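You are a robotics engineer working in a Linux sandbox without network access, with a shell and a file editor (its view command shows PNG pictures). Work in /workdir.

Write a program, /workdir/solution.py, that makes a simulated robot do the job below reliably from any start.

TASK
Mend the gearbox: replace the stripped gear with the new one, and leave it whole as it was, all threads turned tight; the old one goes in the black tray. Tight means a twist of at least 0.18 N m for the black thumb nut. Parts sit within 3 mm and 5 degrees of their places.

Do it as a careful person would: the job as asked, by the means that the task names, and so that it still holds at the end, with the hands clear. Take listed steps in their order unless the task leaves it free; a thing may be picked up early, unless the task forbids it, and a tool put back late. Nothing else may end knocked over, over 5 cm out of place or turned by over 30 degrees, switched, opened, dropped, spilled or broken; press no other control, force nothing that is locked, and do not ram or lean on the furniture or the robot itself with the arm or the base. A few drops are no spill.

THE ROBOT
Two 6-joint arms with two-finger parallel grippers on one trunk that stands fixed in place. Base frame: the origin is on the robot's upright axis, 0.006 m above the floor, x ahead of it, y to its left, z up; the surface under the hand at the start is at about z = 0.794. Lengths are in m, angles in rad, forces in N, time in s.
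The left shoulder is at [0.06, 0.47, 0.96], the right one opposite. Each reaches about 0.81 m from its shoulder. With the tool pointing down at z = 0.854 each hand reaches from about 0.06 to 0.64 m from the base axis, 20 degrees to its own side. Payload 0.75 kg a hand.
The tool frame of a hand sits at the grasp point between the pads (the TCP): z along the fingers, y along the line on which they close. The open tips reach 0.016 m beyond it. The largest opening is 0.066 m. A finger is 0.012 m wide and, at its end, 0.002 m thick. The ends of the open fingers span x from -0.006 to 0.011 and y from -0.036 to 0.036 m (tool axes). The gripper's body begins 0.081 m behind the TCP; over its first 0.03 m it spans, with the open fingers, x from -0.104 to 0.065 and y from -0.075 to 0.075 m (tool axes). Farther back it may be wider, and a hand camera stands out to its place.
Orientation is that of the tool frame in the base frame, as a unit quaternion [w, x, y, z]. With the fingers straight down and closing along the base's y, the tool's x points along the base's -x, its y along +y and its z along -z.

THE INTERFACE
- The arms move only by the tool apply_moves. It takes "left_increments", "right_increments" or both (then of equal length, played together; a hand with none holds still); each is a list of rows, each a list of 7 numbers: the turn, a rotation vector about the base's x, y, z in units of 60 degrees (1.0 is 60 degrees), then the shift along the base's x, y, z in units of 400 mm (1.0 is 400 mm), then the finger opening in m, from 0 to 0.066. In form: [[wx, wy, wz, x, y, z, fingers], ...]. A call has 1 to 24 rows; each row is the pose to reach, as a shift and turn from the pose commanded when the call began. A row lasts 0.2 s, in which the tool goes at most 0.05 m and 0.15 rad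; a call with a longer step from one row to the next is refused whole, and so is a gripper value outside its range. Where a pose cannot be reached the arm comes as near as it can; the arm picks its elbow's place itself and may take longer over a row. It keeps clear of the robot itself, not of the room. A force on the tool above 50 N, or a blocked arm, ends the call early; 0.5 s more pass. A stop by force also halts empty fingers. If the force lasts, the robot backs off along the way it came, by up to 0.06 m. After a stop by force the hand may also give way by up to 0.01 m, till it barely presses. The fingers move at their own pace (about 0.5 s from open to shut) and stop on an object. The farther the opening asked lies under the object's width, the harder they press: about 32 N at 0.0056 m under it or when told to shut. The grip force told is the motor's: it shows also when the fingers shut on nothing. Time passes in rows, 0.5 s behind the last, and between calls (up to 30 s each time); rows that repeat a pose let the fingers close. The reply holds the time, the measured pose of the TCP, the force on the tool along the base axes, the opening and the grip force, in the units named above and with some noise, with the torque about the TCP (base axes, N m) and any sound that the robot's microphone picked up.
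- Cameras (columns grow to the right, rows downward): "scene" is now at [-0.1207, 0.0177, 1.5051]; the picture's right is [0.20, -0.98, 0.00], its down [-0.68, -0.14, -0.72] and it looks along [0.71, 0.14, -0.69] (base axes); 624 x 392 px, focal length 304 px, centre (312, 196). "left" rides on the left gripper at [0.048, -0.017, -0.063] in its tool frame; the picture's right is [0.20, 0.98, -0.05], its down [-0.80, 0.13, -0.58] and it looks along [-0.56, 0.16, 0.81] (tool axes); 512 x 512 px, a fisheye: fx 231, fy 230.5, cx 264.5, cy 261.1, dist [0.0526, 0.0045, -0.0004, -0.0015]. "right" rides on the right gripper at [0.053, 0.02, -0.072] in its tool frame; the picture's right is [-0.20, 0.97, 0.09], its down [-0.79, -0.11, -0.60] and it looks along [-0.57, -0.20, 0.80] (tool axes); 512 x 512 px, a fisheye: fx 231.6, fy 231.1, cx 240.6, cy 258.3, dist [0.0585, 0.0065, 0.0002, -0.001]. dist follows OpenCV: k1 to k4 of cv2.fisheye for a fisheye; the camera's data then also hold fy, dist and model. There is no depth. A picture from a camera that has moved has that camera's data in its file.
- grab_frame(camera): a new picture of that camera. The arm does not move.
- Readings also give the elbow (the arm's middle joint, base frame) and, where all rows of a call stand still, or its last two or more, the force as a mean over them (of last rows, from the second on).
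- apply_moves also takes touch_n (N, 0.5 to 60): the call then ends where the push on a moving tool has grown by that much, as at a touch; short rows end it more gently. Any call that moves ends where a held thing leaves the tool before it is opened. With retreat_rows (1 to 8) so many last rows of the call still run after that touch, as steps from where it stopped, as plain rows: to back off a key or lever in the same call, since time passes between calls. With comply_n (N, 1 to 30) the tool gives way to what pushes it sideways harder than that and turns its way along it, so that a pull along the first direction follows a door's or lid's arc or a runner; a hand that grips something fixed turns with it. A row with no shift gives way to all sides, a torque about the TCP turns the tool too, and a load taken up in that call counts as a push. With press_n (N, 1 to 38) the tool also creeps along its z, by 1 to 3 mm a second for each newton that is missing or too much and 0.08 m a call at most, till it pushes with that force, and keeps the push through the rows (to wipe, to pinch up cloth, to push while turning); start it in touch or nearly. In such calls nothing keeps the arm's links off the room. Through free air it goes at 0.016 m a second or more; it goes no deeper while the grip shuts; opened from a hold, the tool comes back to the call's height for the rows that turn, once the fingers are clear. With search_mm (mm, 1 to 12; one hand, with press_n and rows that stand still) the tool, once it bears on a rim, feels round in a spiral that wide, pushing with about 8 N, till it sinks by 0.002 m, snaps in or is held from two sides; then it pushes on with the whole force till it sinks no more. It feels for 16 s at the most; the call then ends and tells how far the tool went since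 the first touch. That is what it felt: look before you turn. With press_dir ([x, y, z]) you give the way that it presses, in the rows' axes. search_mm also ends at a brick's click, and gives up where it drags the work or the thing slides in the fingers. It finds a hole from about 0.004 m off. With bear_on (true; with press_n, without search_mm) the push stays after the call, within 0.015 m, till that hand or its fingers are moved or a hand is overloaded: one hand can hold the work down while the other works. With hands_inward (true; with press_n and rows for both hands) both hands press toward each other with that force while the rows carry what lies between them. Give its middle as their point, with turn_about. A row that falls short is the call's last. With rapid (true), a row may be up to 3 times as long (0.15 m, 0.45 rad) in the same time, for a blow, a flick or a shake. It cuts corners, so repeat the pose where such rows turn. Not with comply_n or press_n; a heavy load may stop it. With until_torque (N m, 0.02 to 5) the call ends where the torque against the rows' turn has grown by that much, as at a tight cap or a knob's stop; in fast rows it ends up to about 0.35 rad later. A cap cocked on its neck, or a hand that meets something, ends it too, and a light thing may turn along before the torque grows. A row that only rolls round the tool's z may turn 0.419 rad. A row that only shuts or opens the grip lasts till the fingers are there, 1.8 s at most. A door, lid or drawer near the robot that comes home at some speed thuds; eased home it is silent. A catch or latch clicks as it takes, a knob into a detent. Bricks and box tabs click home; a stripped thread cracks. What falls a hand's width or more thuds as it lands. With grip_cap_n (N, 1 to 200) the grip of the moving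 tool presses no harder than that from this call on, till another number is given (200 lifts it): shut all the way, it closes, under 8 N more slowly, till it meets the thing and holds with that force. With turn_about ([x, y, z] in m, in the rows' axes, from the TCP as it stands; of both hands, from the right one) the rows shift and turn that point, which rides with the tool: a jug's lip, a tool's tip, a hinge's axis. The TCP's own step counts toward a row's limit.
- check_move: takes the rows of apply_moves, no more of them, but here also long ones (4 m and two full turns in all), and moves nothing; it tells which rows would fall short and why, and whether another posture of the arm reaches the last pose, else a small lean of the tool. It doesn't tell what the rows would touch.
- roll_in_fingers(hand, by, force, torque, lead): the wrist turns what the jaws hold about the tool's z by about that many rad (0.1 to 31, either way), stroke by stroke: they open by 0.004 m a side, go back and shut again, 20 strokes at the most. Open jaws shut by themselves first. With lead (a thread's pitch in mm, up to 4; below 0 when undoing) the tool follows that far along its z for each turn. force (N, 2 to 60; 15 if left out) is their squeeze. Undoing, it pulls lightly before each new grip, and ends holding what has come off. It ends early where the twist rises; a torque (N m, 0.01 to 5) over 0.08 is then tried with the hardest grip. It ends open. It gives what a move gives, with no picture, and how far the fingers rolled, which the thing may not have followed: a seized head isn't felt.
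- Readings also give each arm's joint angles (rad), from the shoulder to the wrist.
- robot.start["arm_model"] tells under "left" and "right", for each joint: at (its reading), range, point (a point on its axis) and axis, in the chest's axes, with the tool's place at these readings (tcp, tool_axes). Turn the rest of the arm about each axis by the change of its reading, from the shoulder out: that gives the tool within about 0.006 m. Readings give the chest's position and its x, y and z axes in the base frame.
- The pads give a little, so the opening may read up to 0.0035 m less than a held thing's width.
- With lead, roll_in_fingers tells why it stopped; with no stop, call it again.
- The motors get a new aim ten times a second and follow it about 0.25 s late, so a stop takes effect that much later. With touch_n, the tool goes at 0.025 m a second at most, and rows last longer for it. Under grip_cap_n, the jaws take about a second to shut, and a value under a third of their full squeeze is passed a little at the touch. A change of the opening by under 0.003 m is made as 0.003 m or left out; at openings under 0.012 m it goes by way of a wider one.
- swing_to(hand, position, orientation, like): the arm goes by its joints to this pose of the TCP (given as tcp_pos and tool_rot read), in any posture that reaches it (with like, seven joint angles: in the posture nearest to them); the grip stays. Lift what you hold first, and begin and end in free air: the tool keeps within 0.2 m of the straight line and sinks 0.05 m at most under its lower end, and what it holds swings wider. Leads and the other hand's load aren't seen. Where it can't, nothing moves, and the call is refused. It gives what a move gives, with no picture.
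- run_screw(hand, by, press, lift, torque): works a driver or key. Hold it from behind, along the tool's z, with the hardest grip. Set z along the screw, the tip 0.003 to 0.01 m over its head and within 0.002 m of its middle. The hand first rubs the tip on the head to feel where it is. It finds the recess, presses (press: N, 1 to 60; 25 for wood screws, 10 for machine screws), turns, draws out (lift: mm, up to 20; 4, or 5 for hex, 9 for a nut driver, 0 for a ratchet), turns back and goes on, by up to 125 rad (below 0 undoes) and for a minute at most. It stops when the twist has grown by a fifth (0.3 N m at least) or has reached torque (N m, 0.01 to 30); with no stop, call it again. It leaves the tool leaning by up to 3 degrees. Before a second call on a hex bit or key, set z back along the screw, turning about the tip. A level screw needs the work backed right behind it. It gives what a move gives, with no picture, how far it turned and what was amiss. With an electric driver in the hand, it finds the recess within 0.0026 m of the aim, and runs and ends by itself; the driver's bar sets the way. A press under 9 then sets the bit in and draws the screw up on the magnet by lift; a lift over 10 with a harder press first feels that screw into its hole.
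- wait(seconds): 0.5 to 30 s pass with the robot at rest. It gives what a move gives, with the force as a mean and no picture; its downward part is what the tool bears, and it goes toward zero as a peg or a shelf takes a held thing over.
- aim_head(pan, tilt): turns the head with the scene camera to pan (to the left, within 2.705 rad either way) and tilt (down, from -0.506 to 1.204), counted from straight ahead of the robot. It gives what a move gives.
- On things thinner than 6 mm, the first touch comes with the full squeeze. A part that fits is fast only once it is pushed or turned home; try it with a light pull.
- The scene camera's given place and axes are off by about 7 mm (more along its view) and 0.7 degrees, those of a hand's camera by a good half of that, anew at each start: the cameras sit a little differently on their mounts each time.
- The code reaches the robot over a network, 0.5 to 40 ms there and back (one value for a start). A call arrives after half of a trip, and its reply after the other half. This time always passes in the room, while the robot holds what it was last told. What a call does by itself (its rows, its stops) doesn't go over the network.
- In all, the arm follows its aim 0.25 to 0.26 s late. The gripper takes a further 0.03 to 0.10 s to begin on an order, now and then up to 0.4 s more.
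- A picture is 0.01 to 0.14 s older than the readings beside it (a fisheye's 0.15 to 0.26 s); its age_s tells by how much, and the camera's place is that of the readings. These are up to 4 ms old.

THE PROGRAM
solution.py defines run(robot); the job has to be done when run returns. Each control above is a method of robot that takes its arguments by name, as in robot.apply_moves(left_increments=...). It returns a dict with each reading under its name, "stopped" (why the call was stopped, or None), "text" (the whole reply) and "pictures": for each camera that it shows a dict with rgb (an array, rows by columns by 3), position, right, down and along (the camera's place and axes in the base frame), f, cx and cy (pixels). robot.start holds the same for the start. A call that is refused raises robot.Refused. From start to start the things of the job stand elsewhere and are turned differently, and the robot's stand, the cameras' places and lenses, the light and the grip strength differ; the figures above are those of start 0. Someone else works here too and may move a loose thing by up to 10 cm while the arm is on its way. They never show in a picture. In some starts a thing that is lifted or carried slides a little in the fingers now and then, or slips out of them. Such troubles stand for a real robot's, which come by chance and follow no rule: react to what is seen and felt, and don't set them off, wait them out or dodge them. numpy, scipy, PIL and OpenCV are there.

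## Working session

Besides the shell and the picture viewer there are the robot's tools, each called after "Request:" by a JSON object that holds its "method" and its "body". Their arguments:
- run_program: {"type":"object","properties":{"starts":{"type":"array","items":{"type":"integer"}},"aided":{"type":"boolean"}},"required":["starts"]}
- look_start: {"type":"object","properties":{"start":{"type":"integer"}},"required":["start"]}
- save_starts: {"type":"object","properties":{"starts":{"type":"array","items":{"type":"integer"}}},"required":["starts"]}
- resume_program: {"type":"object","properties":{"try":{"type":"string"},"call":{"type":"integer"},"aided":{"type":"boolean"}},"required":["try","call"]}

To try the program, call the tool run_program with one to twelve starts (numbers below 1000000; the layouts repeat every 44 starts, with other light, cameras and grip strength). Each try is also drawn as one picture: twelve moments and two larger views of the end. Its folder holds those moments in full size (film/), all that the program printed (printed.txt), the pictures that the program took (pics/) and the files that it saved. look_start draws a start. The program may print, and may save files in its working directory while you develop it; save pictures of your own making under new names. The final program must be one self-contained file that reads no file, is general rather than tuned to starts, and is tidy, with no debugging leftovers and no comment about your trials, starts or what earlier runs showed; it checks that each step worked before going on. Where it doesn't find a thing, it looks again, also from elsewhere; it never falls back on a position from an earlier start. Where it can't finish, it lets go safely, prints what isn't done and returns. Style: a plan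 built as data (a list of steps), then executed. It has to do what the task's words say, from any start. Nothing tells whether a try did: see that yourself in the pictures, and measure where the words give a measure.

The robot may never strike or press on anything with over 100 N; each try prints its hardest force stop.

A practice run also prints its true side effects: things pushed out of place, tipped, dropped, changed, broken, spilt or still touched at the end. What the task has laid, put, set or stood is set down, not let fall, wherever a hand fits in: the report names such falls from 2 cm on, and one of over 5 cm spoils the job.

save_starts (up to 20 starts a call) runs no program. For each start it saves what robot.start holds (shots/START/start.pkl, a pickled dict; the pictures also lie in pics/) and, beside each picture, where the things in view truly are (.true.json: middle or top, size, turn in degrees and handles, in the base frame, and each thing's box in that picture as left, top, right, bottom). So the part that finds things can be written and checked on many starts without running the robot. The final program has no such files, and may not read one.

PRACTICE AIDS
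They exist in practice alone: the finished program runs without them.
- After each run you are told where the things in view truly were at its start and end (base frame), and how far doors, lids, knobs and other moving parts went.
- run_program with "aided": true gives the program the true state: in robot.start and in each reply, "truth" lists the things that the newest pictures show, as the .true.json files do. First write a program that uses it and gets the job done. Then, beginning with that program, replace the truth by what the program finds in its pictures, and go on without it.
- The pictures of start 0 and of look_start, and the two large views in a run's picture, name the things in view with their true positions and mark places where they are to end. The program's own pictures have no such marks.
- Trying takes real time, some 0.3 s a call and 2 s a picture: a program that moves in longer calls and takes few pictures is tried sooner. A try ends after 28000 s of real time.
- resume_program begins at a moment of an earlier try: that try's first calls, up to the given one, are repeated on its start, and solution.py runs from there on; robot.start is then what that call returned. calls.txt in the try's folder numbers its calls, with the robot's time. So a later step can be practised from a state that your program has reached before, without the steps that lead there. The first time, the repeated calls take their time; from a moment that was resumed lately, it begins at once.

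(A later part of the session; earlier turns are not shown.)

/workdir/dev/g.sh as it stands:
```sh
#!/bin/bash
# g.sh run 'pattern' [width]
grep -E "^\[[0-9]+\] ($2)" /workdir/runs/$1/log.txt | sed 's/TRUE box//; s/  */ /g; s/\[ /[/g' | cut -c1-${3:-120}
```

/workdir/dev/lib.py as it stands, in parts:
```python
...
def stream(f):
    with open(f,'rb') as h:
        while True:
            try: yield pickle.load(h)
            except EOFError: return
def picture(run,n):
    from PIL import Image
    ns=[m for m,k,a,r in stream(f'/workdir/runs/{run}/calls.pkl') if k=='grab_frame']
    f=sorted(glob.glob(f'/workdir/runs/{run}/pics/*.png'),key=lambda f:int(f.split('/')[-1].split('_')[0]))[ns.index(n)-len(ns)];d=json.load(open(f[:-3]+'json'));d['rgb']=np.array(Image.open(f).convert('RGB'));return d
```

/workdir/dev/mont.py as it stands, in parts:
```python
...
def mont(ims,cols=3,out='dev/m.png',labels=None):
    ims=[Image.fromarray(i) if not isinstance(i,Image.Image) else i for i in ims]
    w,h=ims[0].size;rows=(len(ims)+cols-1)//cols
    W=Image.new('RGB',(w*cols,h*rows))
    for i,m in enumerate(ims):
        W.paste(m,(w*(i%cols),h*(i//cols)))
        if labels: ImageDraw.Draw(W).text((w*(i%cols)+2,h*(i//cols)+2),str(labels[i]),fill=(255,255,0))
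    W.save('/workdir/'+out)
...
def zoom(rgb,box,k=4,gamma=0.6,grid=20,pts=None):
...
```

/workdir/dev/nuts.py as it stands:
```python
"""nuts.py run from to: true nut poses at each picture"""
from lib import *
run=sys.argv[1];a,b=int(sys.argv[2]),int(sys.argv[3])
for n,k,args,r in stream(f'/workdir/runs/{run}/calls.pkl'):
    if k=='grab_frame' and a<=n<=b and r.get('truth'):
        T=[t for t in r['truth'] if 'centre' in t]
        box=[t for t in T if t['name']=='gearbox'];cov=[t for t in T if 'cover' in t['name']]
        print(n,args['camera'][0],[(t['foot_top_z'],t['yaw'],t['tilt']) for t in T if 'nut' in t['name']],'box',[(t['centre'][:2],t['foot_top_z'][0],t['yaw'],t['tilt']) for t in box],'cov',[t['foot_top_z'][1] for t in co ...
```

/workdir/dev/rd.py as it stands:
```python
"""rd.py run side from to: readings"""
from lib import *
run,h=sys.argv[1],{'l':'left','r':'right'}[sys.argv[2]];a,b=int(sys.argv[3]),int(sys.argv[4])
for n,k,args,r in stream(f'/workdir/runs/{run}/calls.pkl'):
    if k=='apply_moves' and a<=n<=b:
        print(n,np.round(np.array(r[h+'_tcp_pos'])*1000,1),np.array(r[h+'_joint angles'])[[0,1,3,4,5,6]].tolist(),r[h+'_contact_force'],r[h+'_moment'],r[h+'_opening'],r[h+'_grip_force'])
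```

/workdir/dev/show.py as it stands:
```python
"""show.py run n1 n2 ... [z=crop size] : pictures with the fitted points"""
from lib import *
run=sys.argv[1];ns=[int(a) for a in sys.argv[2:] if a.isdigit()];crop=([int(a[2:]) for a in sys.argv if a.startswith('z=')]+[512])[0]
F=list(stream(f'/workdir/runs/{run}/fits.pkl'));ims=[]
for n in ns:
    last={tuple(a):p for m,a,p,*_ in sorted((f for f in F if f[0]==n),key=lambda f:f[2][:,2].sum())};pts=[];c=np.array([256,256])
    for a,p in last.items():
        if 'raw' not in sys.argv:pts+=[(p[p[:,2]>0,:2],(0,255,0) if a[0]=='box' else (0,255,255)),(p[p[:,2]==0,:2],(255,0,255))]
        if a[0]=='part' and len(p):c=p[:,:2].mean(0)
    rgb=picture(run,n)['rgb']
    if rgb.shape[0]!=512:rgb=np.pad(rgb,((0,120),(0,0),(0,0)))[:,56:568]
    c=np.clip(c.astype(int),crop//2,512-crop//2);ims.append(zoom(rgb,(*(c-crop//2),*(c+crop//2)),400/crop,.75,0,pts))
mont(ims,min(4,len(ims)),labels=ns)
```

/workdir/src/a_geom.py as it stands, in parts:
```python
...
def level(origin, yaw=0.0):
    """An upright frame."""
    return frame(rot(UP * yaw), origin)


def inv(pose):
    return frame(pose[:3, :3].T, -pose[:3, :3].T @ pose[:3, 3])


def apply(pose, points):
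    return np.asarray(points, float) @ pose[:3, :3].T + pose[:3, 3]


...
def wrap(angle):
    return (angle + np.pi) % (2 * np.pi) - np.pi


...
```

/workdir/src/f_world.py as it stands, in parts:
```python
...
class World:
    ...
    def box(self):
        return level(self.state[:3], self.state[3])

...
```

View /workdir/dev/m.png

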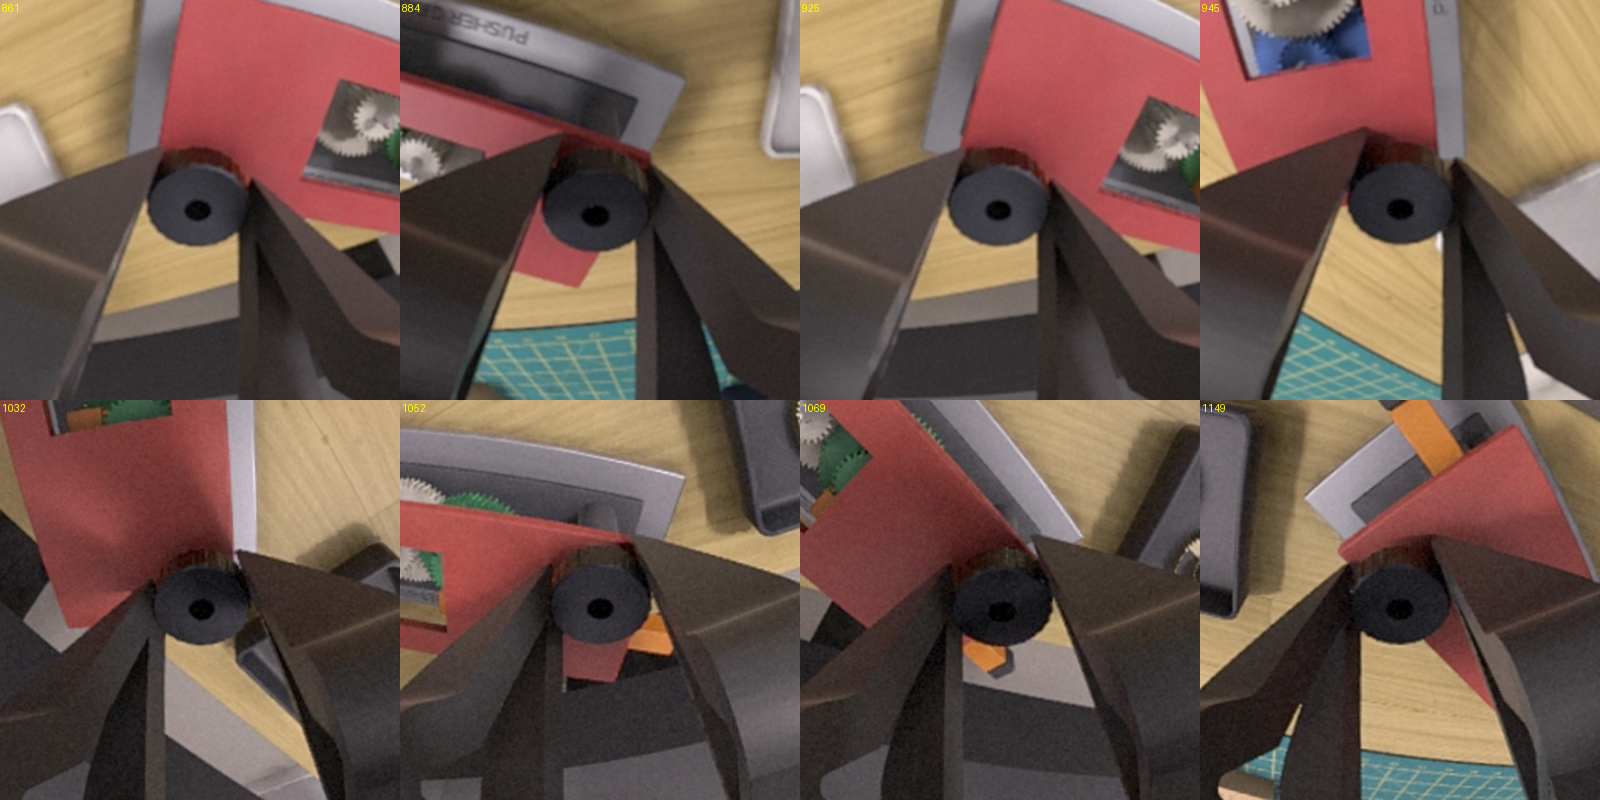

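```bash
cd /workdir && dev/g.sh 020_start35 'hold|nut' 100 | awk -F'[][]' '$2>800' | cut -c1-70; dev/g.sh 020_start12 'hold' 100 | awk -F'[][]' '$2>630' | cut -c1-70; cd dev; python3 nuts.py 020_start12 20 22; python3 nuts.py 020_start12 670 1190 | cut -c1-150
```

```text
[813] hold 0.0247 [0.7 0.1 21.3] [-2.2 28.9 0. ] True [0.333, 0.001, 0
[816] hold 0.0248 [1. 0.1 21.2] [-3.6 39.3 0.1] True [0.333, 0.001, 0.
[822] hold 0.0248 [1. 0.1 21.1] [-5.2 38.9 0.1] True [0.333, 0.001, 0.
[826] hold 0.0248 [0.5 0.1 21.2] [2.4 86.3 -0. ] True [0.332, 0.002, 0
[832] hold 0.0247 [0.5 0. 21.5] [-3.1 75.2 0.1] True [0.332, 0.002, 0.
[835] hold 0.0247 [0.8 0. 19.2] [1.7 84.2 -0.1] True [0.332, 0.002, 0.
[835] nut 6.26 0.0247
[844] hold 0.0254 [0.6 0.1 18.7] [-3.5 10.1 -0. ] True [0.332, 0.002, 
[844] nut 5.07 0.0254
[852] hold 0.0252 [1. 0.1 19.1] [-4.4 17. -0. ] True [0.332, 0.002, 0.
[852] nut 4.12 0.0252
[861] hold 0.0252 [0.3 0. 20.6] [-2.9 14.1 -0. ] True [0.332, 0.002, 0
[861] nut 3.09 0.0252
[884] hold 0.0245 [9.2 -1.9 4.4] [20.5 170.8 0. ] True [0.332, 0.002, 
[884] nut 12.26 0.0245
[925] hold 0.0247 [1.1 0.1 20.6] [-3.3 35.9 0. ] True [0.332, 0.002, 0
[925] nut 1.82 0.0247
[945] hold 0.0247 [-0.7 0.1 14.5] [1.2 25.1 -0. ] True [0.332, 0.002, 
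[945] nut 1.46 0.0247
[969] hold 0.025 [0.1 0. 21.6] [1.2 12.6 0. ] False [0.332, 0.002, 0.8
[972] hold 0.025 [0.1 -0.1 21.7] [3.2 18.5 -0. ] False [0.332, 0.002, 
[978] hold 0.025 [0. -0.1 21.7] [2.3 11.9 -0. ] True [0.332, 0.002, 0.
[986] hold 0.025 [-0. -0. 21.7] [-0.2 11.1 0. ] True [0.332, 0.002, 0.
[992] hold 0.025 [0.3 0. 21.7] [-1.6 33.8 0. ] True [0.332, 0.002, 0.8
[995] hold 0.0248 [0.4 0. 19.1] [0.2 44.1 -0. ] True [0.332, 0.002, 0.
[995] nut 6.51 0.0248
[1004] hold 0.025 [0.2 0. 14.2] [-0.4 4.8 -0. ] True [0.332, 0.002, 0.
[1004] nut 5.4 0.025
[1019] hold 0.0252 [0.4 0.1 18.1] [-1.2 24. 0. ] True [0.332, 0.002, 0
[1019] nut 4.59 0.0252
[1032] hold 0.0254 [0.6 -0. 19.4] [0.1 10.1 -0. ] True [0.332, 0.002, 
[1032] nut 3.26 0.0254
[1052] hold 0.0247 [-0.2 0. 13.9] [0.3 14.1 -0. ] True [0.332, 0.002, 
[1052] nut 2.21 0.0247
[1069] hold 0.0247 [-0.9 0.1 13.7] [-1. 26.1 -0. ] True [0.332, 0.002,
[1069] nut 2.29 0.0247
[1121] hold 0.0247 [-0.8 -0. 13.8] [-5.8 2.3 0. ] True [0.332, 0.001, 
[1121] nut 2.75 0.0247
[1149] hold 0.0247 [-0.4 0.1 14. ] [-4.9 24.6 -0. ] True [0.332, 0.002
[1149] nut 2.63 0.0247
[1185] hold 0.0247 [-1. 0.1 15. ] [-1. 13.6 -0. ] True [0.332, 0.002, 
[1185] nut 0.78 0.0247
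[1203] hold 0.0247 [-0.5 -0. 15.2] [-0.2 26.5 0. ] True [0.332, 0.002,
[1203] nut 1.55 0.0247
[647] hold 0.0253 [0.2 0.1 18.2] [-2.1 24.4 -0. ] True [0.425, 0.134, 
[650] hold 0.0253 [0.2 0.2 18.2] [-2.3 28.7 0. ] True [0.425, 0.134, 0
[656] hold 0.0253 [0.1 0.2 18.3] [-6.2 27.3 0.1] True [0.425, 0.134, 0
[661] hold 0.0253 [0.2 0.2 18.3] [-1.8 24.2 0. ] True [0.425, 0.134, 0
[677] hold 0.0253 [0.3 0.2 18.4] [-9.6 32.8 0.1] True [0.425, 0.134, 0
[680] hold 0.0253 [0.5 0.2 17.4] [-5.6 49.7 0.1] True [0.425, 0.134, 0
[691] hold 0.026 [-0.5 0.1 20.3] [-2.3 16.8 0. ] True [0.425, 0.134, 0
[701] hold 0.0258 [0.3 0.1 21.1] [-2.8 20.6 0. ] True [0.425, 0.134, 0
[710] hold 0.0258 [0.3 0.1 18.9] [-2.2 19.3 0. ] True [0.425, 0.134, 0
[755] hold 0.0256 [0.9 0.1 21.2] [-0.4 34.8 0. ] True [0.425, 0.134, 0
[812] hold 0.0253 [-0.8 0.1 16.7] [2.5 17.7 0. ] True [0.437, 0.154, 0
[838] hold 0.0253 [-0.7 0.2 19.4] [-4.9 53.6 0. ] True [0.436, 0.154, 
[859] hold 0.0258 [0. 0.1 20. ] [-5.7 20.2 0. ] True [0.436, 0.154, 0.
[862] hold 0.0258 [0.1 0.1 20. ] [-4.7 26.5 0. ] True [0.436, 0.154, 0
[868] hold 0.0258 [-0. 0.1 20.3] [-2.4 29.5 0. ] True [0.436, 0.154, 0
[871] hold 0.0258 [-0.1 0.1 20.2] [-3.7 20.7 0.1] True [0.436, 0.154, 
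[884] hold 0.0253 [-0.5 0.2 19.4] [-3.6 26.9 0. ] True [0.437, 0.153, 
[887] hold 0.0253 [-0.1 0.1 18.5] [-4.5 38.3 0.1] True [0.437, 0.153, 
[957] hold 0.0252 [-0.2 0.1 17.2] [-6.2 36. -0. ] True [0.414, 0.15, 0
[997] hold 0.0255 [2.8 0.1 20.6] [-4. 18.1 -0. ] True [0.416, 0.147, 0
[1042] hold 0.0255 [0.6 0.1 22.3] [-3.8 21.7 0. ] True [0.417, 0.147, 
[1081] hold 0.0252 [0.6 0.1 19.1] [-3.7 11.5 -0. ] True [0.417, 0.146,
[1120] hold 0.0253 [1.5 0.1 19.8] [-3.8 26.1 0. ] True [0.418, 0.145, 
[1139] hold 0.0252 [1.7 0.2 19.9] [-2.7 14. 0. ] True [0.42, 0.144, 0.
[1150] hold 0.0253 [1.4 0.2 18.6] [-5.4 6.7 0. ] True [0.421, 0.143, 0
21 l [([0.848, 0.863], 145.0, 0), ([0.847, 0.862], -169.0, 0)] box [([0.473, 0.083], 0.79, -49.0, 0)] cov [0.846]
677 l [([0.852, 0.867], 8.0, 0), ([0.79, 0.805], -78.0, 0)] box [([0.425, 0.134], 0.79, -67.0, 0)] cov [0.846]
680 l [([0.851, 0.866], 37.0, 0), ([0.79, 0.805], -78.0, 0)] box [([0.425, 0.134], 0.79, -67.0, 0)] cov [0.846]
691 l [([0.85, 0.865], 66.0, 0), ([0.79, 0.805], -78.0, 0)] box [([0.425, 0.134], 0.79, -67.0, 0)] cov [0.846]
701 l [([0.849, 0.864], 95.0, 0), ([0.79, 0.805], -78.0, 0)] box [([0.425, 0.134], 0.79, -67.0, 0)] cov [0.846]
710 l [([0.848, 0.863], 123.0, 0), ([0.79, 0.805], -78.0, 0)] box [([0.425, 0.134], 0.79, -66.0, 0)] cov [0.846]
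755 l [([0.847, 0.862], 154.0, 0), ([0.79, 0.805], -78.0, 0)] box [([0.425, 0.134], 0.79, -66.0, 0)] cov [0.846]
773 l [([0.847, 0.862], 107.0, 0), ([0.79, 0.805], -78.0, 0)] box [([0.437, 0.154], 0.79, -79.0, 0)] cov [0.846]
776 l [([0.847, 0.862], 107.0, 0), ([0.79, 0.805], -78.0, 0)] box [([0.437, 0.154], 0.79, -79.0, 0)] cov [0.846]
780 l [([0.847, 0.862], 107.0, 0), ([0.79, 0.805], -78.0, 0)] box [([0.437, 0.154], 0.79, -79.0, 0)] cov [0.846]
812 l [([0.846, 0.861], 18.0, 0), ([0.79, 0.805], -78.0, 0)] box [([0.437, 0.154], 0.79, -79.0, 0)] cov [0.847]
838 l [([0.846, 0.861], -71.0, 0), ([0.79, 0.805], -78.0, 0)] box [([0.436, 0.154], 0.79, -79.0, 0)] cov [0.846]
843 l [([0.846, 0.861], -71.0, 0), ([0.79, 0.805], -78.0, 0)] box [([0.436, 0.154], 0.79, -79.0, 0)] cov [0.846]
849 l [([0.846, 0.861], -71.0, 0), ([0.79, 0.805], -78.0, 0)] box [([0.436, 0.154], 0.79, -79.0, 0)] cov [0.846]
853 l [([0.846, 0.861], -71.0, 0), ([0.79, 0.805], -78.0, 0)] box [([0.436, 0.154], 0.79, -79.0, 0)] cov [0.846]
859 l [([0.846, 0.861], -71.0, 0), ([0.791, 0.806], -78.0, 0)] box [([0.436, 0.154], 0.79, -79.0, 0)] cov [0.846]
862 l [([0.846, 0.861], -71.0, 0), ([0.796, 0.811], -78.0, 0)] box [([0.436, 0.154], 0.79, -79.0, 0)] cov [0.846]
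868 l [([0.846, 0.861], -71.0, 0), ([0.872, 0.887], 28.0, 1)] box [([0.436, 0.154], 0.79, -79.0, 0)] cov [0.846]
871 l [([0.846, 0.861], -71.0, 0), ([0.856, 0.872], 28.0, 2)] box [([0.436, 0.154], 0.79, -79.0, 0)] cov [0.846]
884 l [([0.846, 0.861], -71.0, 0), ([0.852, 0.867], 18.0, 0)] box [([0.437, 0.153], 0.79, -79.0, 0)] cov [0.846]
887 l [([0.846, 0.861], -71.0, 0), ([0.851, 0.866], 47.0, 0)] box [([0.437, 0.153], 0.79, -79.0, 0)] cov [0.846]
907 l [([0.846, 0.861], -33.0, 0), ([0.851, 0.866], -176.0, 0)] box [([0.414, 0.15], 0.79, -41.0, 0)] cov [0.846]
911 l [([0.846, 0.861], -33.0, 0), ([0.851, 0.866], -176.0, 0)] box [([0.414, 0.15], 0.79, -41.0, 0)] cov [0.846]
957 l [([0.846, 0.861], -33.0, 0), ([0.85, 0.865], -141.0, 0)] box [([0.414, 0.15], 0.79, -41.0, 0)] cov [0.846]
997 l [([0.846, 0.861], -33.0, 0), ([0.849, 0.864], -105.0, 0)] box [([0.416, 0.147], 0.79, -41.0, 0)] cov [0.846]
1042 l [([0.846, 0.861], -33.0, 0), ([0.848, 0.863], -71.0, 0)] box [([0.417, 0.147], 0.79, -41.0, 0)] cov [0.846]
1081 l [([0.846, 0.861], -33.0, 0), ([0.847, 0.862], -36.0, 0)] box [([0.417, 0.146], 0.79, -41.0, 0)] cov [0.846]
1120 l [([0.846, 0.861], -33.0, 0), ([0.846, 0.861], 0.0, 0)] box [([0.418, 0.145], 0.79, -41.0, 0)] cov [0.846]
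1139 l [([0.846, 0.861], -33.0, 0), ([0.846, 0.861], -20.0, 0)] box [([0.42, 0.144], 0.79, -41.0, 0)] cov [0.846]
1150 l [([0.846, 0.861], -33.0, 0), ([0.846, 0.861], -23.0, 0)] box [([0.421, 0.143], 0.79, -41.0, 0)] cov [0.846]
1155 l [([0.846, 0.861], -33.0, 0), ([0.846, 0.861], -23.0, 0)] box [([0.421, 0.143], 0.79, -41.0, 0)] cov [0.846]
1162 l [([0.846, 0.861], -33.0, 0), ([0.846, 0.861], -23.0, 0)] box [([0.421, 0.143], 0.79, -41.0, 0)] cov [0.846]
1167 l [([0.846, 0.861], -33.0, 0), ([0.846, 0.861], -23.0, 0)] box [([0.421, 0.143], 0.79, -41.0, 0)] cov [0.846]
1185 l [([0.846, 0.861], -40.0, 0), ([0.846, 0.861], -30.0, 0)] box [([0.474, 0.085], 0.79, -49.0, 0)] cov [0.846]
```

```bash
cd /workdir/dev; python3 rd.py 020_start12 l 750 764;python3 rd.py 020_start12 l 888 897; ./g.sh 020_start12 '.' 140 | awk -F'[][]' '$2>=755 && $2<=764'
```

```text
750 [380.4 181.8 867. ] [0.785, 0.387, 1.705, -0.131, 1.044, -2.464] [-6.1, 5.8, 21.7] [-0.08, -0.04, 0.08] 0.0256 32.4
751 [380.4 181.8 867. ] [0.787, 0.387, 1.705, -0.134, 1.044, -2.662] [-3.9, 5.0, 23.8] [-0.16, 0.02, 0.09] 0.0256 31.8
752 [380.3 182.1 866.9] [0.787, 0.387, 1.705, -0.136, 1.044, -2.864] [-4.7, 4.0, 22.9] [0.0, 0.06, 0.1] 0.0256 31.8
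753 [380.3 182.1 866.9] [0.787, 0.387, 1.705, -0.136, 1.044, -2.869] [-5.3, 4.3, 22.3] [0.03, 0.06, 0.08] 0.0256 31.8
756 [379.  182.8 864. ] [0.785, 0.398, 1.698, -0.131, 1.056, -2.876] [-1.7, 1.2, -2.2] [-0.09, -0.12, -0.01] 0.0406 0.1
757 [376.6 179.2 862.8] [0.794, 0.396, 1.707, -0.129, 1.04, 2.876] [0.6, -6.3, -0.6] [0.15, 0.1, -0.11] 0.04 0.0
758 [376.3 180.7 865.6] [0.794, 0.375, 1.731, -0.134, 1.014, 2.878] [2.5, -6.7, -1.7] [0.12, 0.15, 0.07] 0.0403 0.2
759 [380.2 180.5 867.5] [0.789, 0.375, 1.724, -0.136, 1.011, 2.868] [-2.1, -2.2, -0.8] [0.11, 0.08, 0.06] 0.0402 0.0
760 [383.1 179.9 868.1] [0.784, 0.375, 1.723, -0.136, 1.002, 2.854] [0.3, -2.6, -2.7] [-0.1, -0.07, -0.13] 0.0405 0.2
761 [383.  179.7 868.1] [0.784, 0.375, 1.723, -0.133, 1.002, 2.862] [3.0, -3.6, 0.5] [-0.1, -0.17, -0.08] 0.0407 0.7
762 [379.7 180.8 868.1] [0.785, 0.375, 1.723, -0.129, 1.018, 2.864] [0.0, -1.7, -0.4] [-0.07, -0.16, -0.08] 0.0406 0.2
763 [380.1 182.2 868.2] [0.782, 0.375, 1.721, -0.124, 1.021, 2.859] [0.4, -0.7, -1.1] [-0.14, -0.07, -0.02] 0.0 21.5
888 [468.6  85.9 863. ] [0.794, 0.846, 0.899, -0.115, 1.393, -2.901] [3.5, -2.8, 1.7] [0.06, 0.13, -0.02] 0.0403 0.1
889 [467.1  82.2 866.1] [0.801, 0.834, 0.913, -0.113, 1.375, 2.88] [1.0, -3.3, 3.6] [0.1, 0.01, -0.14] 0.0406 0.6
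890 [467.4  82.3 866. ] [0.801, 0.829, 0.925, -0.119, 1.361, 2.882] [8.2, -11.5, 3.4] [0.14, 0.1, -0.05] 0.04 0.0
891 [467.   85.5 866.4] [0.801, 0.82, 0.939, -0.126, 1.36, 2.868] [10.4, -11.4, 0.2] [0.01, 0.0, -0.12] 0.0405 0.4
892 [468.8  88.6 868.1] [0.798, 0.82, 0.935, -0.133, 1.368, 2.889] [6.7, -7.3, -0.7] [0.02, 0.12, 0.02] 0.0403 0.0
893 [470.3  88.  869.2] [0.796, 0.82, 0.932, -0.131, 1.367, 2.885] [-0.5, 1.2, -3.0] [-0.1, -0.11, 0.01] 0.0403 0.0
894 [470.1  86.3 870.2] [0.796, 0.82, 0.929, -0.127, 1.367, 2.882] [6.2, -5.6, -1.8] [0.09, 0.01, 0.07] 0.0403 0.0
895 [469.6  86.6 868. ] [0.798, 0.82, 0.935, -0.127, 1.36, 2.882] [5.1, -3.6, 0.3] [-0.01, -0.07, -0.01] 0.0403 0.1
896 [468.   86.2 870.5] [0.798, 0.82, 0.927, -0.12, 1.375, 2.878] [-4.8, 5.2, -0.6] [-0.08, -0.16, -0.04] 0.0403 0.0
897 [466.9  86.5 870.2] [0.798, 0.82, 0.927, -0.119, 1.379, 2.878] [-5.0, 4.8, -0.8] [-0.07, -0.12, 0.0] 0.0 13.0
[755] part first nut 42 0.95 [-0.1 0.1 0.8 -0.4 25.7 0. ]
[755] box left 7 274 0.98 0.6 [0. -0.1 -0. 0.3 -0. ]
[755] hold 0.0256 [0.9 0.1 21.2] [-0.4 34.8 0. ] True [0.425, 0.134, 0.822] -66.0 0 err [-4.7 -3.3] 0.6 -0.3 1.068
[755] nut 0.75 0.0256
[758] go [-8.7 -21.5 6.7 -6.6 -10.9 -1.2] 2.88
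[758] reach [3.7 0.8 0.4 -4.2 -7.9 -0.3] [-2.5 -21.5 6.7 -4. -4. -1.2]
[759] go [-3.3 -15.3 -0.9 -4.5 -8. 0.8] 2.87
[759] reach [-0.3 0.9 -1.4 1. 0.5 5.3] [-2.5 -15.3 -0.9 -4. -4. 0.8]
[759] trim [-0.3 0.9 0. ] [-2.5 -15.3 -0.9 -4. -4. 0.8]
[760] trim [-3.4 1.3 0. ] [0.8 0.1 0.5 -4.3 14. 14.8]
[761] trim [-3.3 1.6 0. ] [0.7 0.1 0.4 7.4 16.4 6.8]
[762] trim [0.2 0.8 0. ] [-0.8 0.4 0.2 4.4 0.9 4.8]
[763] MISHAP the fingers do not hold the first nut
[764] letgo first nut 0.0 True [374.3 185.2 846.9]
```

```bash
cd /workdir/dev; cat > rel.py <<'EOF'
"""rel.py run name [from to]: true pose of a part in the gearbox's axes, when it changes"""
from lib import *
run,name=sys.argv[1:3];a,b=(int(sys.argv[3]),int(sys.argv[4])) if len(sys.argv)>3 else (0,1e9);last=None
for n,k,args,r in stream(f'/workdir/runs/{run}/calls.pkl'):
    if k=='grab_frame' and a<=n<=b and r.get('truth'):
        T=[t for t in r['truth'] if 'centre' in t];box=[t for t in T if t['name']=='gearbox']
        if not box:continue
        B=level((*box[0]['centre'][:2],box[0]['foot_top_z'][0]),np.radians(box[0]['yaw']))
        s=str([(np.round(apply(inv(B),t['centre'])*1000,1).tolist(),round(np.degrees(wrap(np.radians(t['yaw']-box[0]['yaw'])))),t['tilt']) for t in T if name in t['name']])
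        if s!=last and s!='[]':print(n,s,box[0]['centre'][:2],box[0]['yaw']);last=s
EOF
python3 rel.py 020_start12 rod; echo; python3 rel.py 020_start35 rod 500 1300; python3 rel.py 019_start21 nut | tail -5; ./g.sh 020_start35 'hold|down|seen|seated|choice|part rod' 110 | awk -F'[][]' '$2>=500 && $2<=550'
```

```text
4 [([59.6, -10.7, 44.0], 0, 0)] [0.473, 0.083] -49.0
80 [([60.4, -9.4, 44.0], 0, 0)] [0.43, 0.133] -66.0
160 [([60.4, -9.4, 46.0], 0, 1)] [0.429, 0.132] -66.0
168 [([60.0, -10.3, 46.0], -2, 1)] [0.428, 0.133] -66.0
179 [([59.1, -9.9, 46.0], -1, 1)] [0.428, 0.133] -66.0
197 [([57.8, -10.4, 44.0], 0, 0)] [0.427, 0.134] -66.0
205 [([58.7, -10.8, 44.0], -1, 0)] [0.427, 0.134] -66.0
288 [([58.7, -10.8, 44.0], 0, 0)] [0.427, 0.134] -66.0
291 [([58.7, -10.8, 65.0], 0, 0)] [0.427, 0.134] -66.0
305 [([-9.9, 171.9, 6.0], 156, 0)] [0.427, 0.134] -66.0
322 [([-13.5, 173.0, 6.0], 157, 0)] [0.426, 0.133] -67.0
455 [([-12.5, 172.6, 6.0], 157, 0)] [0.426, 0.134] -67.0
460 [([-9.5, 172.8, 6.0], 156, 0)] [0.426, 0.134] -66.0
514 [([-12.2, 173.5, 6.0], 157, 0)] [0.425, 0.134] -67.0
551 [([-13.5, 173.0, 6.0], 157, 0)] [0.425, 0.134] -67.0
554 [([-21.5, 172.1, 7.0], 158, 2)] [0.425, 0.134] -67.0
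560 [([51.4, -12.0, 80.0], 1, 3)] [0.425, 0.134] -67.0
564 [([56.2, -10.8, 58.0], 0, 2)] [0.425, 0.134] -67.0
577 [([59.8, -10.2, 44.0], 0, 0)] [0.425, 0.134] -67.0
710 [([59.6, -11.2, 44.0], -1, 0)] [0.425, 0.134] -66.0
773 [([58.9, -11.4, 44.0], -1, 0)] [0.437, 0.154] -79.0
838 [([60.1, -10.7, 44.0], -1, 0)] [0.436, 0.154] -79.0
884 [([59.1, -10.5, 44.0], 0, 0)] [0.437, 0.153] -79.0
907 [([59.5, -10.5, 44.0], 0, 0)] [0.414, 0.15] -41.0
997 [([58.9, -9.8, 44.0], 0, 0)] [0.416, 0.147] -41.0
1042 [([58.8, -11.2, 44.0], 0, 0)] [0.417, 0.147] -41.0
1081 [([58.9, -9.8, 44.0], 0, 0)] [0.417, 0.146] -41.0
1185 [([55.9, -8.8, 44.0], 0, 0)] [0.474, 0.085] -49.0

505 [([234.7, 143.3, 6.0], -44, 0)] [0.333, 0.002] -121.0
520 [([235.0, 144.7, 6.0], -44, 1)] [0.333, 0.002] -121.0
523 [([232.3, 145.4, 17.0], -45, 1)] [0.333, 0.002] -121.0
528 [([62.1, -8.2, 73.0], 0, 2)] [0.333, 0.002] -121.0
533 [([58.1, -9.4, 63.0], -1, 3)] [0.333, 0.002] -121.0
542 [([62.6, -9.0, 43.0], 0, 3)] [0.333, 0.002] -121.0
547 [([62.1, -8.2, 42.0], 0, 0)] [0.333, 0.002] -121.0
570 [([61.7, -9.6, 43.0], 0, 2)] [0.333, 0.001] -121.0
573 [([61.2, -8.7, 64.0], 0, 2)] [0.333, 0.001] -121.0
578 [([60.4, -9.2, 77.0], 1, 3)] [0.333, 0.001] -121.0
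581 [([61.4, -10.9, 57.0], 0, 3)] [0.333, 0.001] -121.0
587 [([61.7, -9.6, 43.0], 0, 3)] [0.333, 0.001] -121.0
592 [([60.9, -10.1, 42.0], 0, 0)] [0.333, 0.001] -121.0
620 [([61.7, -9.6, 42.0], 0, 1)] [0.333, 0.001] -121.0
623 [([60.9, -10.1, 62.0], 0, 1)] [0.333, 0.001] -121.0
628 [([60.7, -7.9, 78.0], 0, 2)] [0.333, 0.001] -121.0
632 [([58.7, -10.3, 60.0], -1, 2)] [0.333, 0.001] -121.0
646 [([60.9, -10.1, 47.0], 0, 5)] [0.333, 0.002] -121.0
651 [([59.9, -8.4, 44.0], 3, 28)] [0.333, 0.002] -121.0
664 [([59.3, -7.5, 45.0], 4, 23)] [0.333, 0.002] -121.0
669 [([59.9, -8.4, 42.0], -1, 0)] [0.333, 0.002] -121.0
693 [([64.8, -8.9, 42.0], 1, 0)] [0.333, 0.001] -121.0
706 [([64.8, -8.9, 42.0], 0, 1)] [0.333, 0.001] -121.0
709 [([65.7, -8.4, 63.0], 0, 1)] [0.333, 0.001] -121.0
714 [([59.9, -8.4, 78.0], 0, 1)] [0.333, 0.001] -121.0
718 [([59.0, -8.9, 59.0], 0, 2)] [0.333, 0.001] -121.0
731 [([61.7, -9.6, 48.0], 0, 7)] [0.333, 0.001] -121.0
739 [([58.1, -9.4, 65.0], 0, 5)] [0.333, 0.001] -121.0
747 [([58.1, -9.4, 43.0], 0, 4)] [0.333, 0.001] -121.0
752 [([57.6, -8.5, 42.0], 0, 0)] [0.333, 0.001] -121.0
826 [([58.1, -9.4, 42.0], -2, 0)] [0.332, 0.002] -121.0
1052 [([58.7, -10.3, 42.0], -2, 0)] [0.332, 0.002] -121.0
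1121 [([57.8, -10.8, 42.0], -2, 0)] [0.332, 0.001] -121.0
1149 [([58.7, -10.3, 42.0], -2, 0)] [0.332, 0.002] -121.0
1203 [([58.8, -9.2, 42.0], -1, 0)] [0.332, 0.002] -122.0
882 [([-61.5, -18.3, 57.0], 66, 0), ([58.3, 18.6, 61.0], -19, 0)] [0.365, 0.093] -103.0
894 [([-61.5, -18.3, 57.0], 66, 0), ([58.5, 17.6, 60.0], 8, 0)] [0.365, 0.093] -103.0
902 [([-62.3, -18.8, 57.0], 66, 0), ([58.1, 18.7, 60.0], 34, 0)] [0.363, 0.093] -105.0
910 [([-62.3, -18.8, 57.0], 66, 0), ([58.1, 18.7, 59.0], 62, 0)] [0.363, 0.093] -105.0
918 [([-62.3, -18.8, 57.0], 66, 0), ([58.1, 18.7, 58.0], 90, 0)] [0.363, 0.093] -105.0
[500] choice rod right 0.57 [0. 0. 3.1] [294.8 -48.7 829. ]
[505] part rod 76 0.95 [-0. -1. 1. 1.7 1.9 1.7]
[512] part rod 124 0.81 [0.3 0.7 0. 3.5 1.5 -5.4]
[520] part rod 45 0.96 [0.4 0.2 -0.9 -0.6 -42. 6.2]
[520] hold 0.0095 [-24.9 -0.2 20.5] [-90.1 1.1 -3134.1] False [0.333, 0.002, 0.824] -121.0 0 err [0.1 -6.9] -0
[523] part rod 44 0.91 [-0.1 0.2 -1.2 0.6 -16.7 7.2]
[523] hold 0.0095 [-24.9 -0.2 21.7] [-116.2 -0.5 -3132.2] False [0.333, 0.002, 0.824] -121.0 0 err [0.1 -6.9] 
[528] part rod 45 0.93 [0.1 0.2 -0.1 -0.9 -4.2 8. ]
[528] hold 0.0095 [-24.8 -0.2 21.9] [-122.8 1.9 -3131.2] True [0.333, 0.002, 0.824] -121.0 0 err [0.1 -6.9] -0
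[533] part rod 44 0.91 [-0. 0.2 -0.4 -1.8 -5. 9.2]
[533] hold 0.0095 [-24.8 -0.2 22.3] [-130.5 3.3 -3129.8] True [0.333, 0.002, 0.824] -121.0 0 err [0.1 -7. ] -0
[540] down 0 -4.64 [0.9 2.4 4.4 9.3 -0.9 -1.4]
[542] part rod 44 0.98 [0.1 0.2 0.2 3. 1. 7.2]
[542] hold 0.0095 [-24.7 -0.2 22. ] [-129. -4.2 -3131.6] True [0.333, 0.002, 0.824] -121.0 0 err [0.2 -7.5] -0
[542] seen -4.6 [1.3 1.7 4.2 25.9 14.1 4.9]
[547] part rod 107 0.98 [3.4 0.7 -0.4 4.3 2.3 -13.4]
[547] seated [3.2 0.6 -0.4 4.3 2.3 -13.4]
```

```bash
cd /workdir/dev; python3 show.py 020_start35 512 520 533 542 547 646 651 731; ./g.sh 020_start12 'hold|down|seen|seated|choice|part rod' 80 | awk -F'[][]' '$2>=520 && $2<=583'
```

```text
[520] choice rod left 6.39 [0. -0.1 0. ] [435.3 73.6 827.6]
[526] part rod 150 0.94 [-0.1 1.9 -2.1 4.8 0.3 -1.4]
[530] part rod 166 0.9 [2. 0.8 -1.4 7.7 -1.3 -1.7]
[551] part rod 120 0.94 [1.6 1.8 -0.8 22.9 -19.7 -13.3]
[551] hold 0.0097 [33.3 1.8 19. ] [21.9 114.5 -14.9] False [0.425, 0.134, 0.822]
[554] part rod 122 0.95 [-0. 1.7 0.1 16.7 3.3 -11.3]
[554] hold 0.0097 [33.3 1.7 18.9] [16.1 117.8 -12.2] False [0.425, 0.134, 0.822]
[560] part rod 122 0.93 [-2.8 0.1 5.5 -13.4 67. 5.9]
[560] hold 0.0097 [35.4 0.1 13.1] [-13. 184.8 6.7] True [0.425, 0.134, 0.822] -6
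[564] part rod 122 0.93 [-1.1 -0. 0.9 -2. -4.8 4.2]
[564] hold 0.0097 [36.3 -0. 12.1] [-1.6 179.9 4.4] True [0.425, 0.134, 0.822] -6
[575] down 0 -0.77 [-0.6 1.9 0.4 10.9 0.3 -1.2]
[577] part rod 97 0.92 [-0.2 0.2 1.2 1.3 36. 0.9]
[577] hold 0.0097 [36.3 0.2 10.8] [1.3 215.9 0.8] True [0.425, 0.134, 0.822] -67
[577] seen 0.21 [-0.4 2.1 0.6 -21.4 -8.5 3.6]
[582] part rod 124 0.93 [1.1 -0.8 0.3 -0.2 2.9 -5. ]
[582] seated [1. -0.8 0.3 -0.2 2.9 -5. ]
[583] choice cover left 0.78 [0. 0. 0.] [420.8 131.1 840.4]
```

View /workdir/dev/m.png

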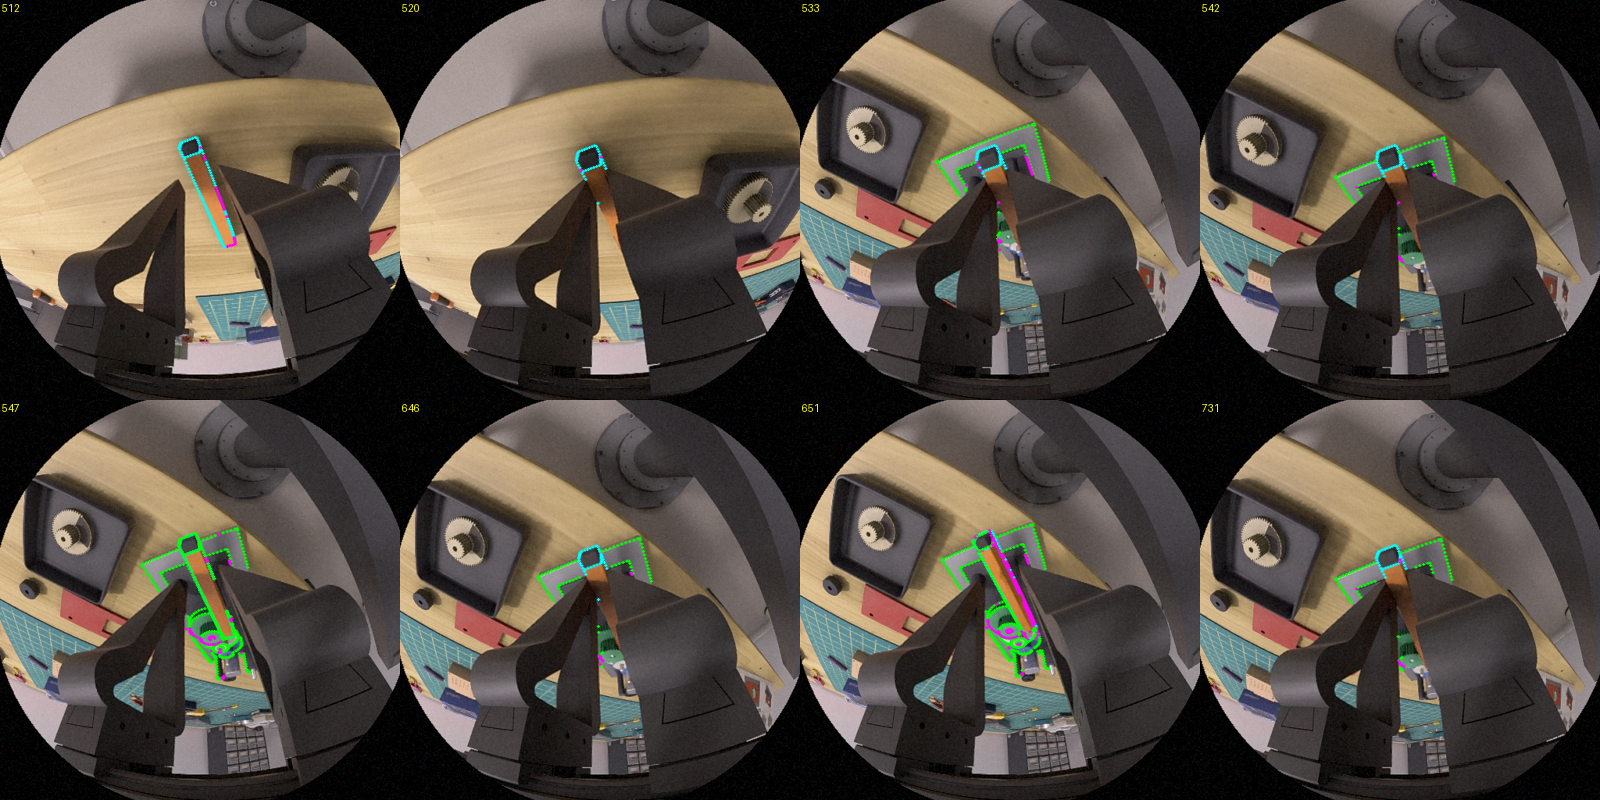

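```bash
cd /workdir/dev; cat > zz.py <<'EOF'
from lib import *
ims=[]
for run,n,c,w in [('020_start35',512,(262,240),170),('020_start35',520,(245,215),90),('020_start35',547,(262,240),170),('020_start12',530,(250,190),200),('020_start12',554,(250,170),170),('020_start12',564,(250,170),170)]:
    rgb=picture(run,n)['rgb'];ims.append(zoom(rgb,(c[0]-w//2,c[1]-w//2,c[0]+w//2,c[1]+w//2),520/w,.7,0,[]))
mont(ims,3)
EOF
python3 zz.py; cat bundle.py | head -70; cat ortho.py
```

```text
from ortho import *
import os
def models(p):
    bx,by,bz,fx,fy,fz,cx,cy,cz,w0,w1,wy,ox,oy=p
    body=[box(ox-bx,ox+bx,oy-by,oy+by,bz-.01,bz,'grey'),box(-fx,fx,-fy,fy,fz,13,'dark')]+BODY[-10:]
    cov=[box(-cx,w0,-cy,cy,cz,52,'red'),box(w1,cx,-cy,cy,cz,52,'red'),box(w0,w1,-cy,-wy,cz,52,'red'),box(w0,w1,wy,cy,cz,52,'red')]
    return body,cov
p0=np.array([89,40.8,10,76,29,10,76,29,47,-34,14.5,16,0,0.]);sp=np.array([2,2,2,1,1,2,.01,1,1,1,1,1,1,1])
D=[]
for run in('016_start21','016_start35','017_start21','019_start21'):
    F=[(m,ps) for m,a,p,ps in stream(f'/workdir/runs/{run}/fits.pkl') if a[0]=='box' and len(p)>220 and p[:,2].mean()>.7 and len(ps)>=7]
    F=[(m,ps) for m,ps in F if abs((np.linalg.inv(ps[0])@ps[1])[2,3]-.047)<.002]
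    for m,ps in (F[:10]+F[10::4] if run[:3]=='016' else F[::4]):D.append([View(picture(run,m)),ps,np.zeros(9),run,m])
print(len(D))
def things(d,M,x):
    v,ps=d[:2];T=ps[0]@nudge(x[:6]);mv=T@np.linalg.inv(ps[0])
    nuts=[(NUT,mv@q) for q in ps[3:-2] if (np.linalg.inv(ps[0])@q)[2,3]>.048]
    return [(M[0],T),(M[1],T@level((x[6],x[7],0),x[8])),(ROD,mv@ps[2]),*nuts,(FINGERS[1],ps[-2]),(FINGERS[-1],ps[-1])]
def res(d,M,x,E,N):
    v=d[0];out=[]
    for i,(sol,pose) in enumerate(things(d,M,x)[:2]):
        out.append(((v.project(apply(pose,E[i][0]))-E[i][1])*N[i]).sum(1))
    return np.concatenate(out)
def deform(P,i,p,q):
    P=P/MM;Q=P.copy();c=lambda a,b:abs(a-b)<.02
    if i==0:
        top=c(P[:,2],p[2])&(c(abs(P[:,0]-p[12]),p[0])|c(abs(P[:,1]-p[13]),p[1]));Q[top]=(P[top]-[p[12],p[13],0])*q[:3]/p[:3]+[q[12],q[13],0]
        fl=~top&(P[:,2]<13.01)&(c(abs(P[:,0]),p[3])|c(abs(P[:,1]),p[4]));Q[fl,:2]=P[fl,:2]*q[3:5]/p[3:5];Q[fl&c(P[:,2],p[5]),2]=q[5]
    else:
        for ax,k in((0,6),(1,7),(1,11)):m=c(abs(P[:,ax]),p[k]);Q[m,ax]=np.sign(P[m,ax])*q[k]
        for ax,k in((2,8),(0,9),(0,10)):Q[c(P[:,ax],p[k]),ax]=q[k]
    return Q*MM
p=p0.copy();sx=np.array([.01]*3+[.1]*3+[.0007,.0007,.01])
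for reach in(5,3,2,2):
    M=models(p);H=np.diag(1/sp**2);g=(p-p0)/sp**2;keep=[];tot=[]
    for d in D:
        m=[match_outline(d[0],things(d,M,d[2]),i,reach) for i in(0,1)];E=[a[:2] for a in m];N=[a[2] for a in m];w=np.concatenate([a[3] for a in m])
        r=res(d,M,d[2],E,N);w=w/(1+(r/(.35*reach))**2)/.5;tot.append(r[w>.1])
        Jx=np.column_stack([(res(d,M,d[2]+s*1e-3,E,N)-r)/(s.max()*1e-3) for s in np.diag(sx)])
        Jp=np.column_stack([(res(d,M,d[2],[(deform(e[0],i,p,p+s),e[1]) for i,e in enumerate(E)],N)-r)/.01 for s in np.eye(len(p))*.01])
        A=np.linalg.inv(Jx.T@(Jx*w[:,None])+np.diag(1/sx**2));B=Jx.T@(Jp*w[:,None]);b=Jx.T@(w*r)+d[2]/sx**2
        H+=Jp.T@(Jp*w[:,None])-B.T@A@B;g+=Jp.T@(w*r)-B.T@A@b;keep.append((A,B,b))
    dp=-np.linalg.solve(H,g);p+=dp
    for d,(A,B,b) in zip(D,keep):d[2]=d[2]-A@(b+B@dp)
    print(p,np.median(abs(np.concatenate(tot))))
"""helpers: poses of the gearbox in the camera for pictures of a run"""
from lib import *
def boxposes(run):
    out={}
    for m,a,p,poses in stream(f'/workdir/runs/{run}/fits.pkl'):
        if a[0]=='box' and len(p)>60 and p[:,2].mean()>.6: out[m]=poses[0]
    return out
def partposes(run,name):
    out={}
    for m,a,p,poses in stream(f'/workdir/runs/{run}/fits.pkl'):
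        if a[0]=='part' and a[1]==name and (m not in out or p[:,2].mean()>out[m][1]): out[m]=(poses[0],p[:,2].mean(),poses)
    return out
def wire(x0,x1,y0,y1,z0,z1,n=25):
    t=np.linspace(0,1,n);P=[]
    for y in (y0,y1):
        for z in (z0,z1):P+=[(x0+(x1-x0)*s,y,z) for s in t]
    for x in (x0,x1):
        for z in (z0,z1):P+=[(x,y0+(y1-y0)*s,z) for s in t[::2]]
        for y in (y0,y1):P+=[(x,y,z0+(z1-z0)*s) for s in t]
    return np.array(P)*MM
def crops(run,items,centre,pts,crop=130,gamma=.5):
    ims=[]
    for n,pose in items:
        v=View(picture(run,n));c=np.clip(v.project(apply(pose,np.array([centre])*MM))[0].astype(int),crop//2,512-crop//2)
        ims.append(zoom(picture(run,n)['rgb'],(*(c-crop//2),*(c+crop//2)),400/crop,gamma,0,[(v.project(apply(pose,p)),col) for p,col in pts]))
    return ims
```

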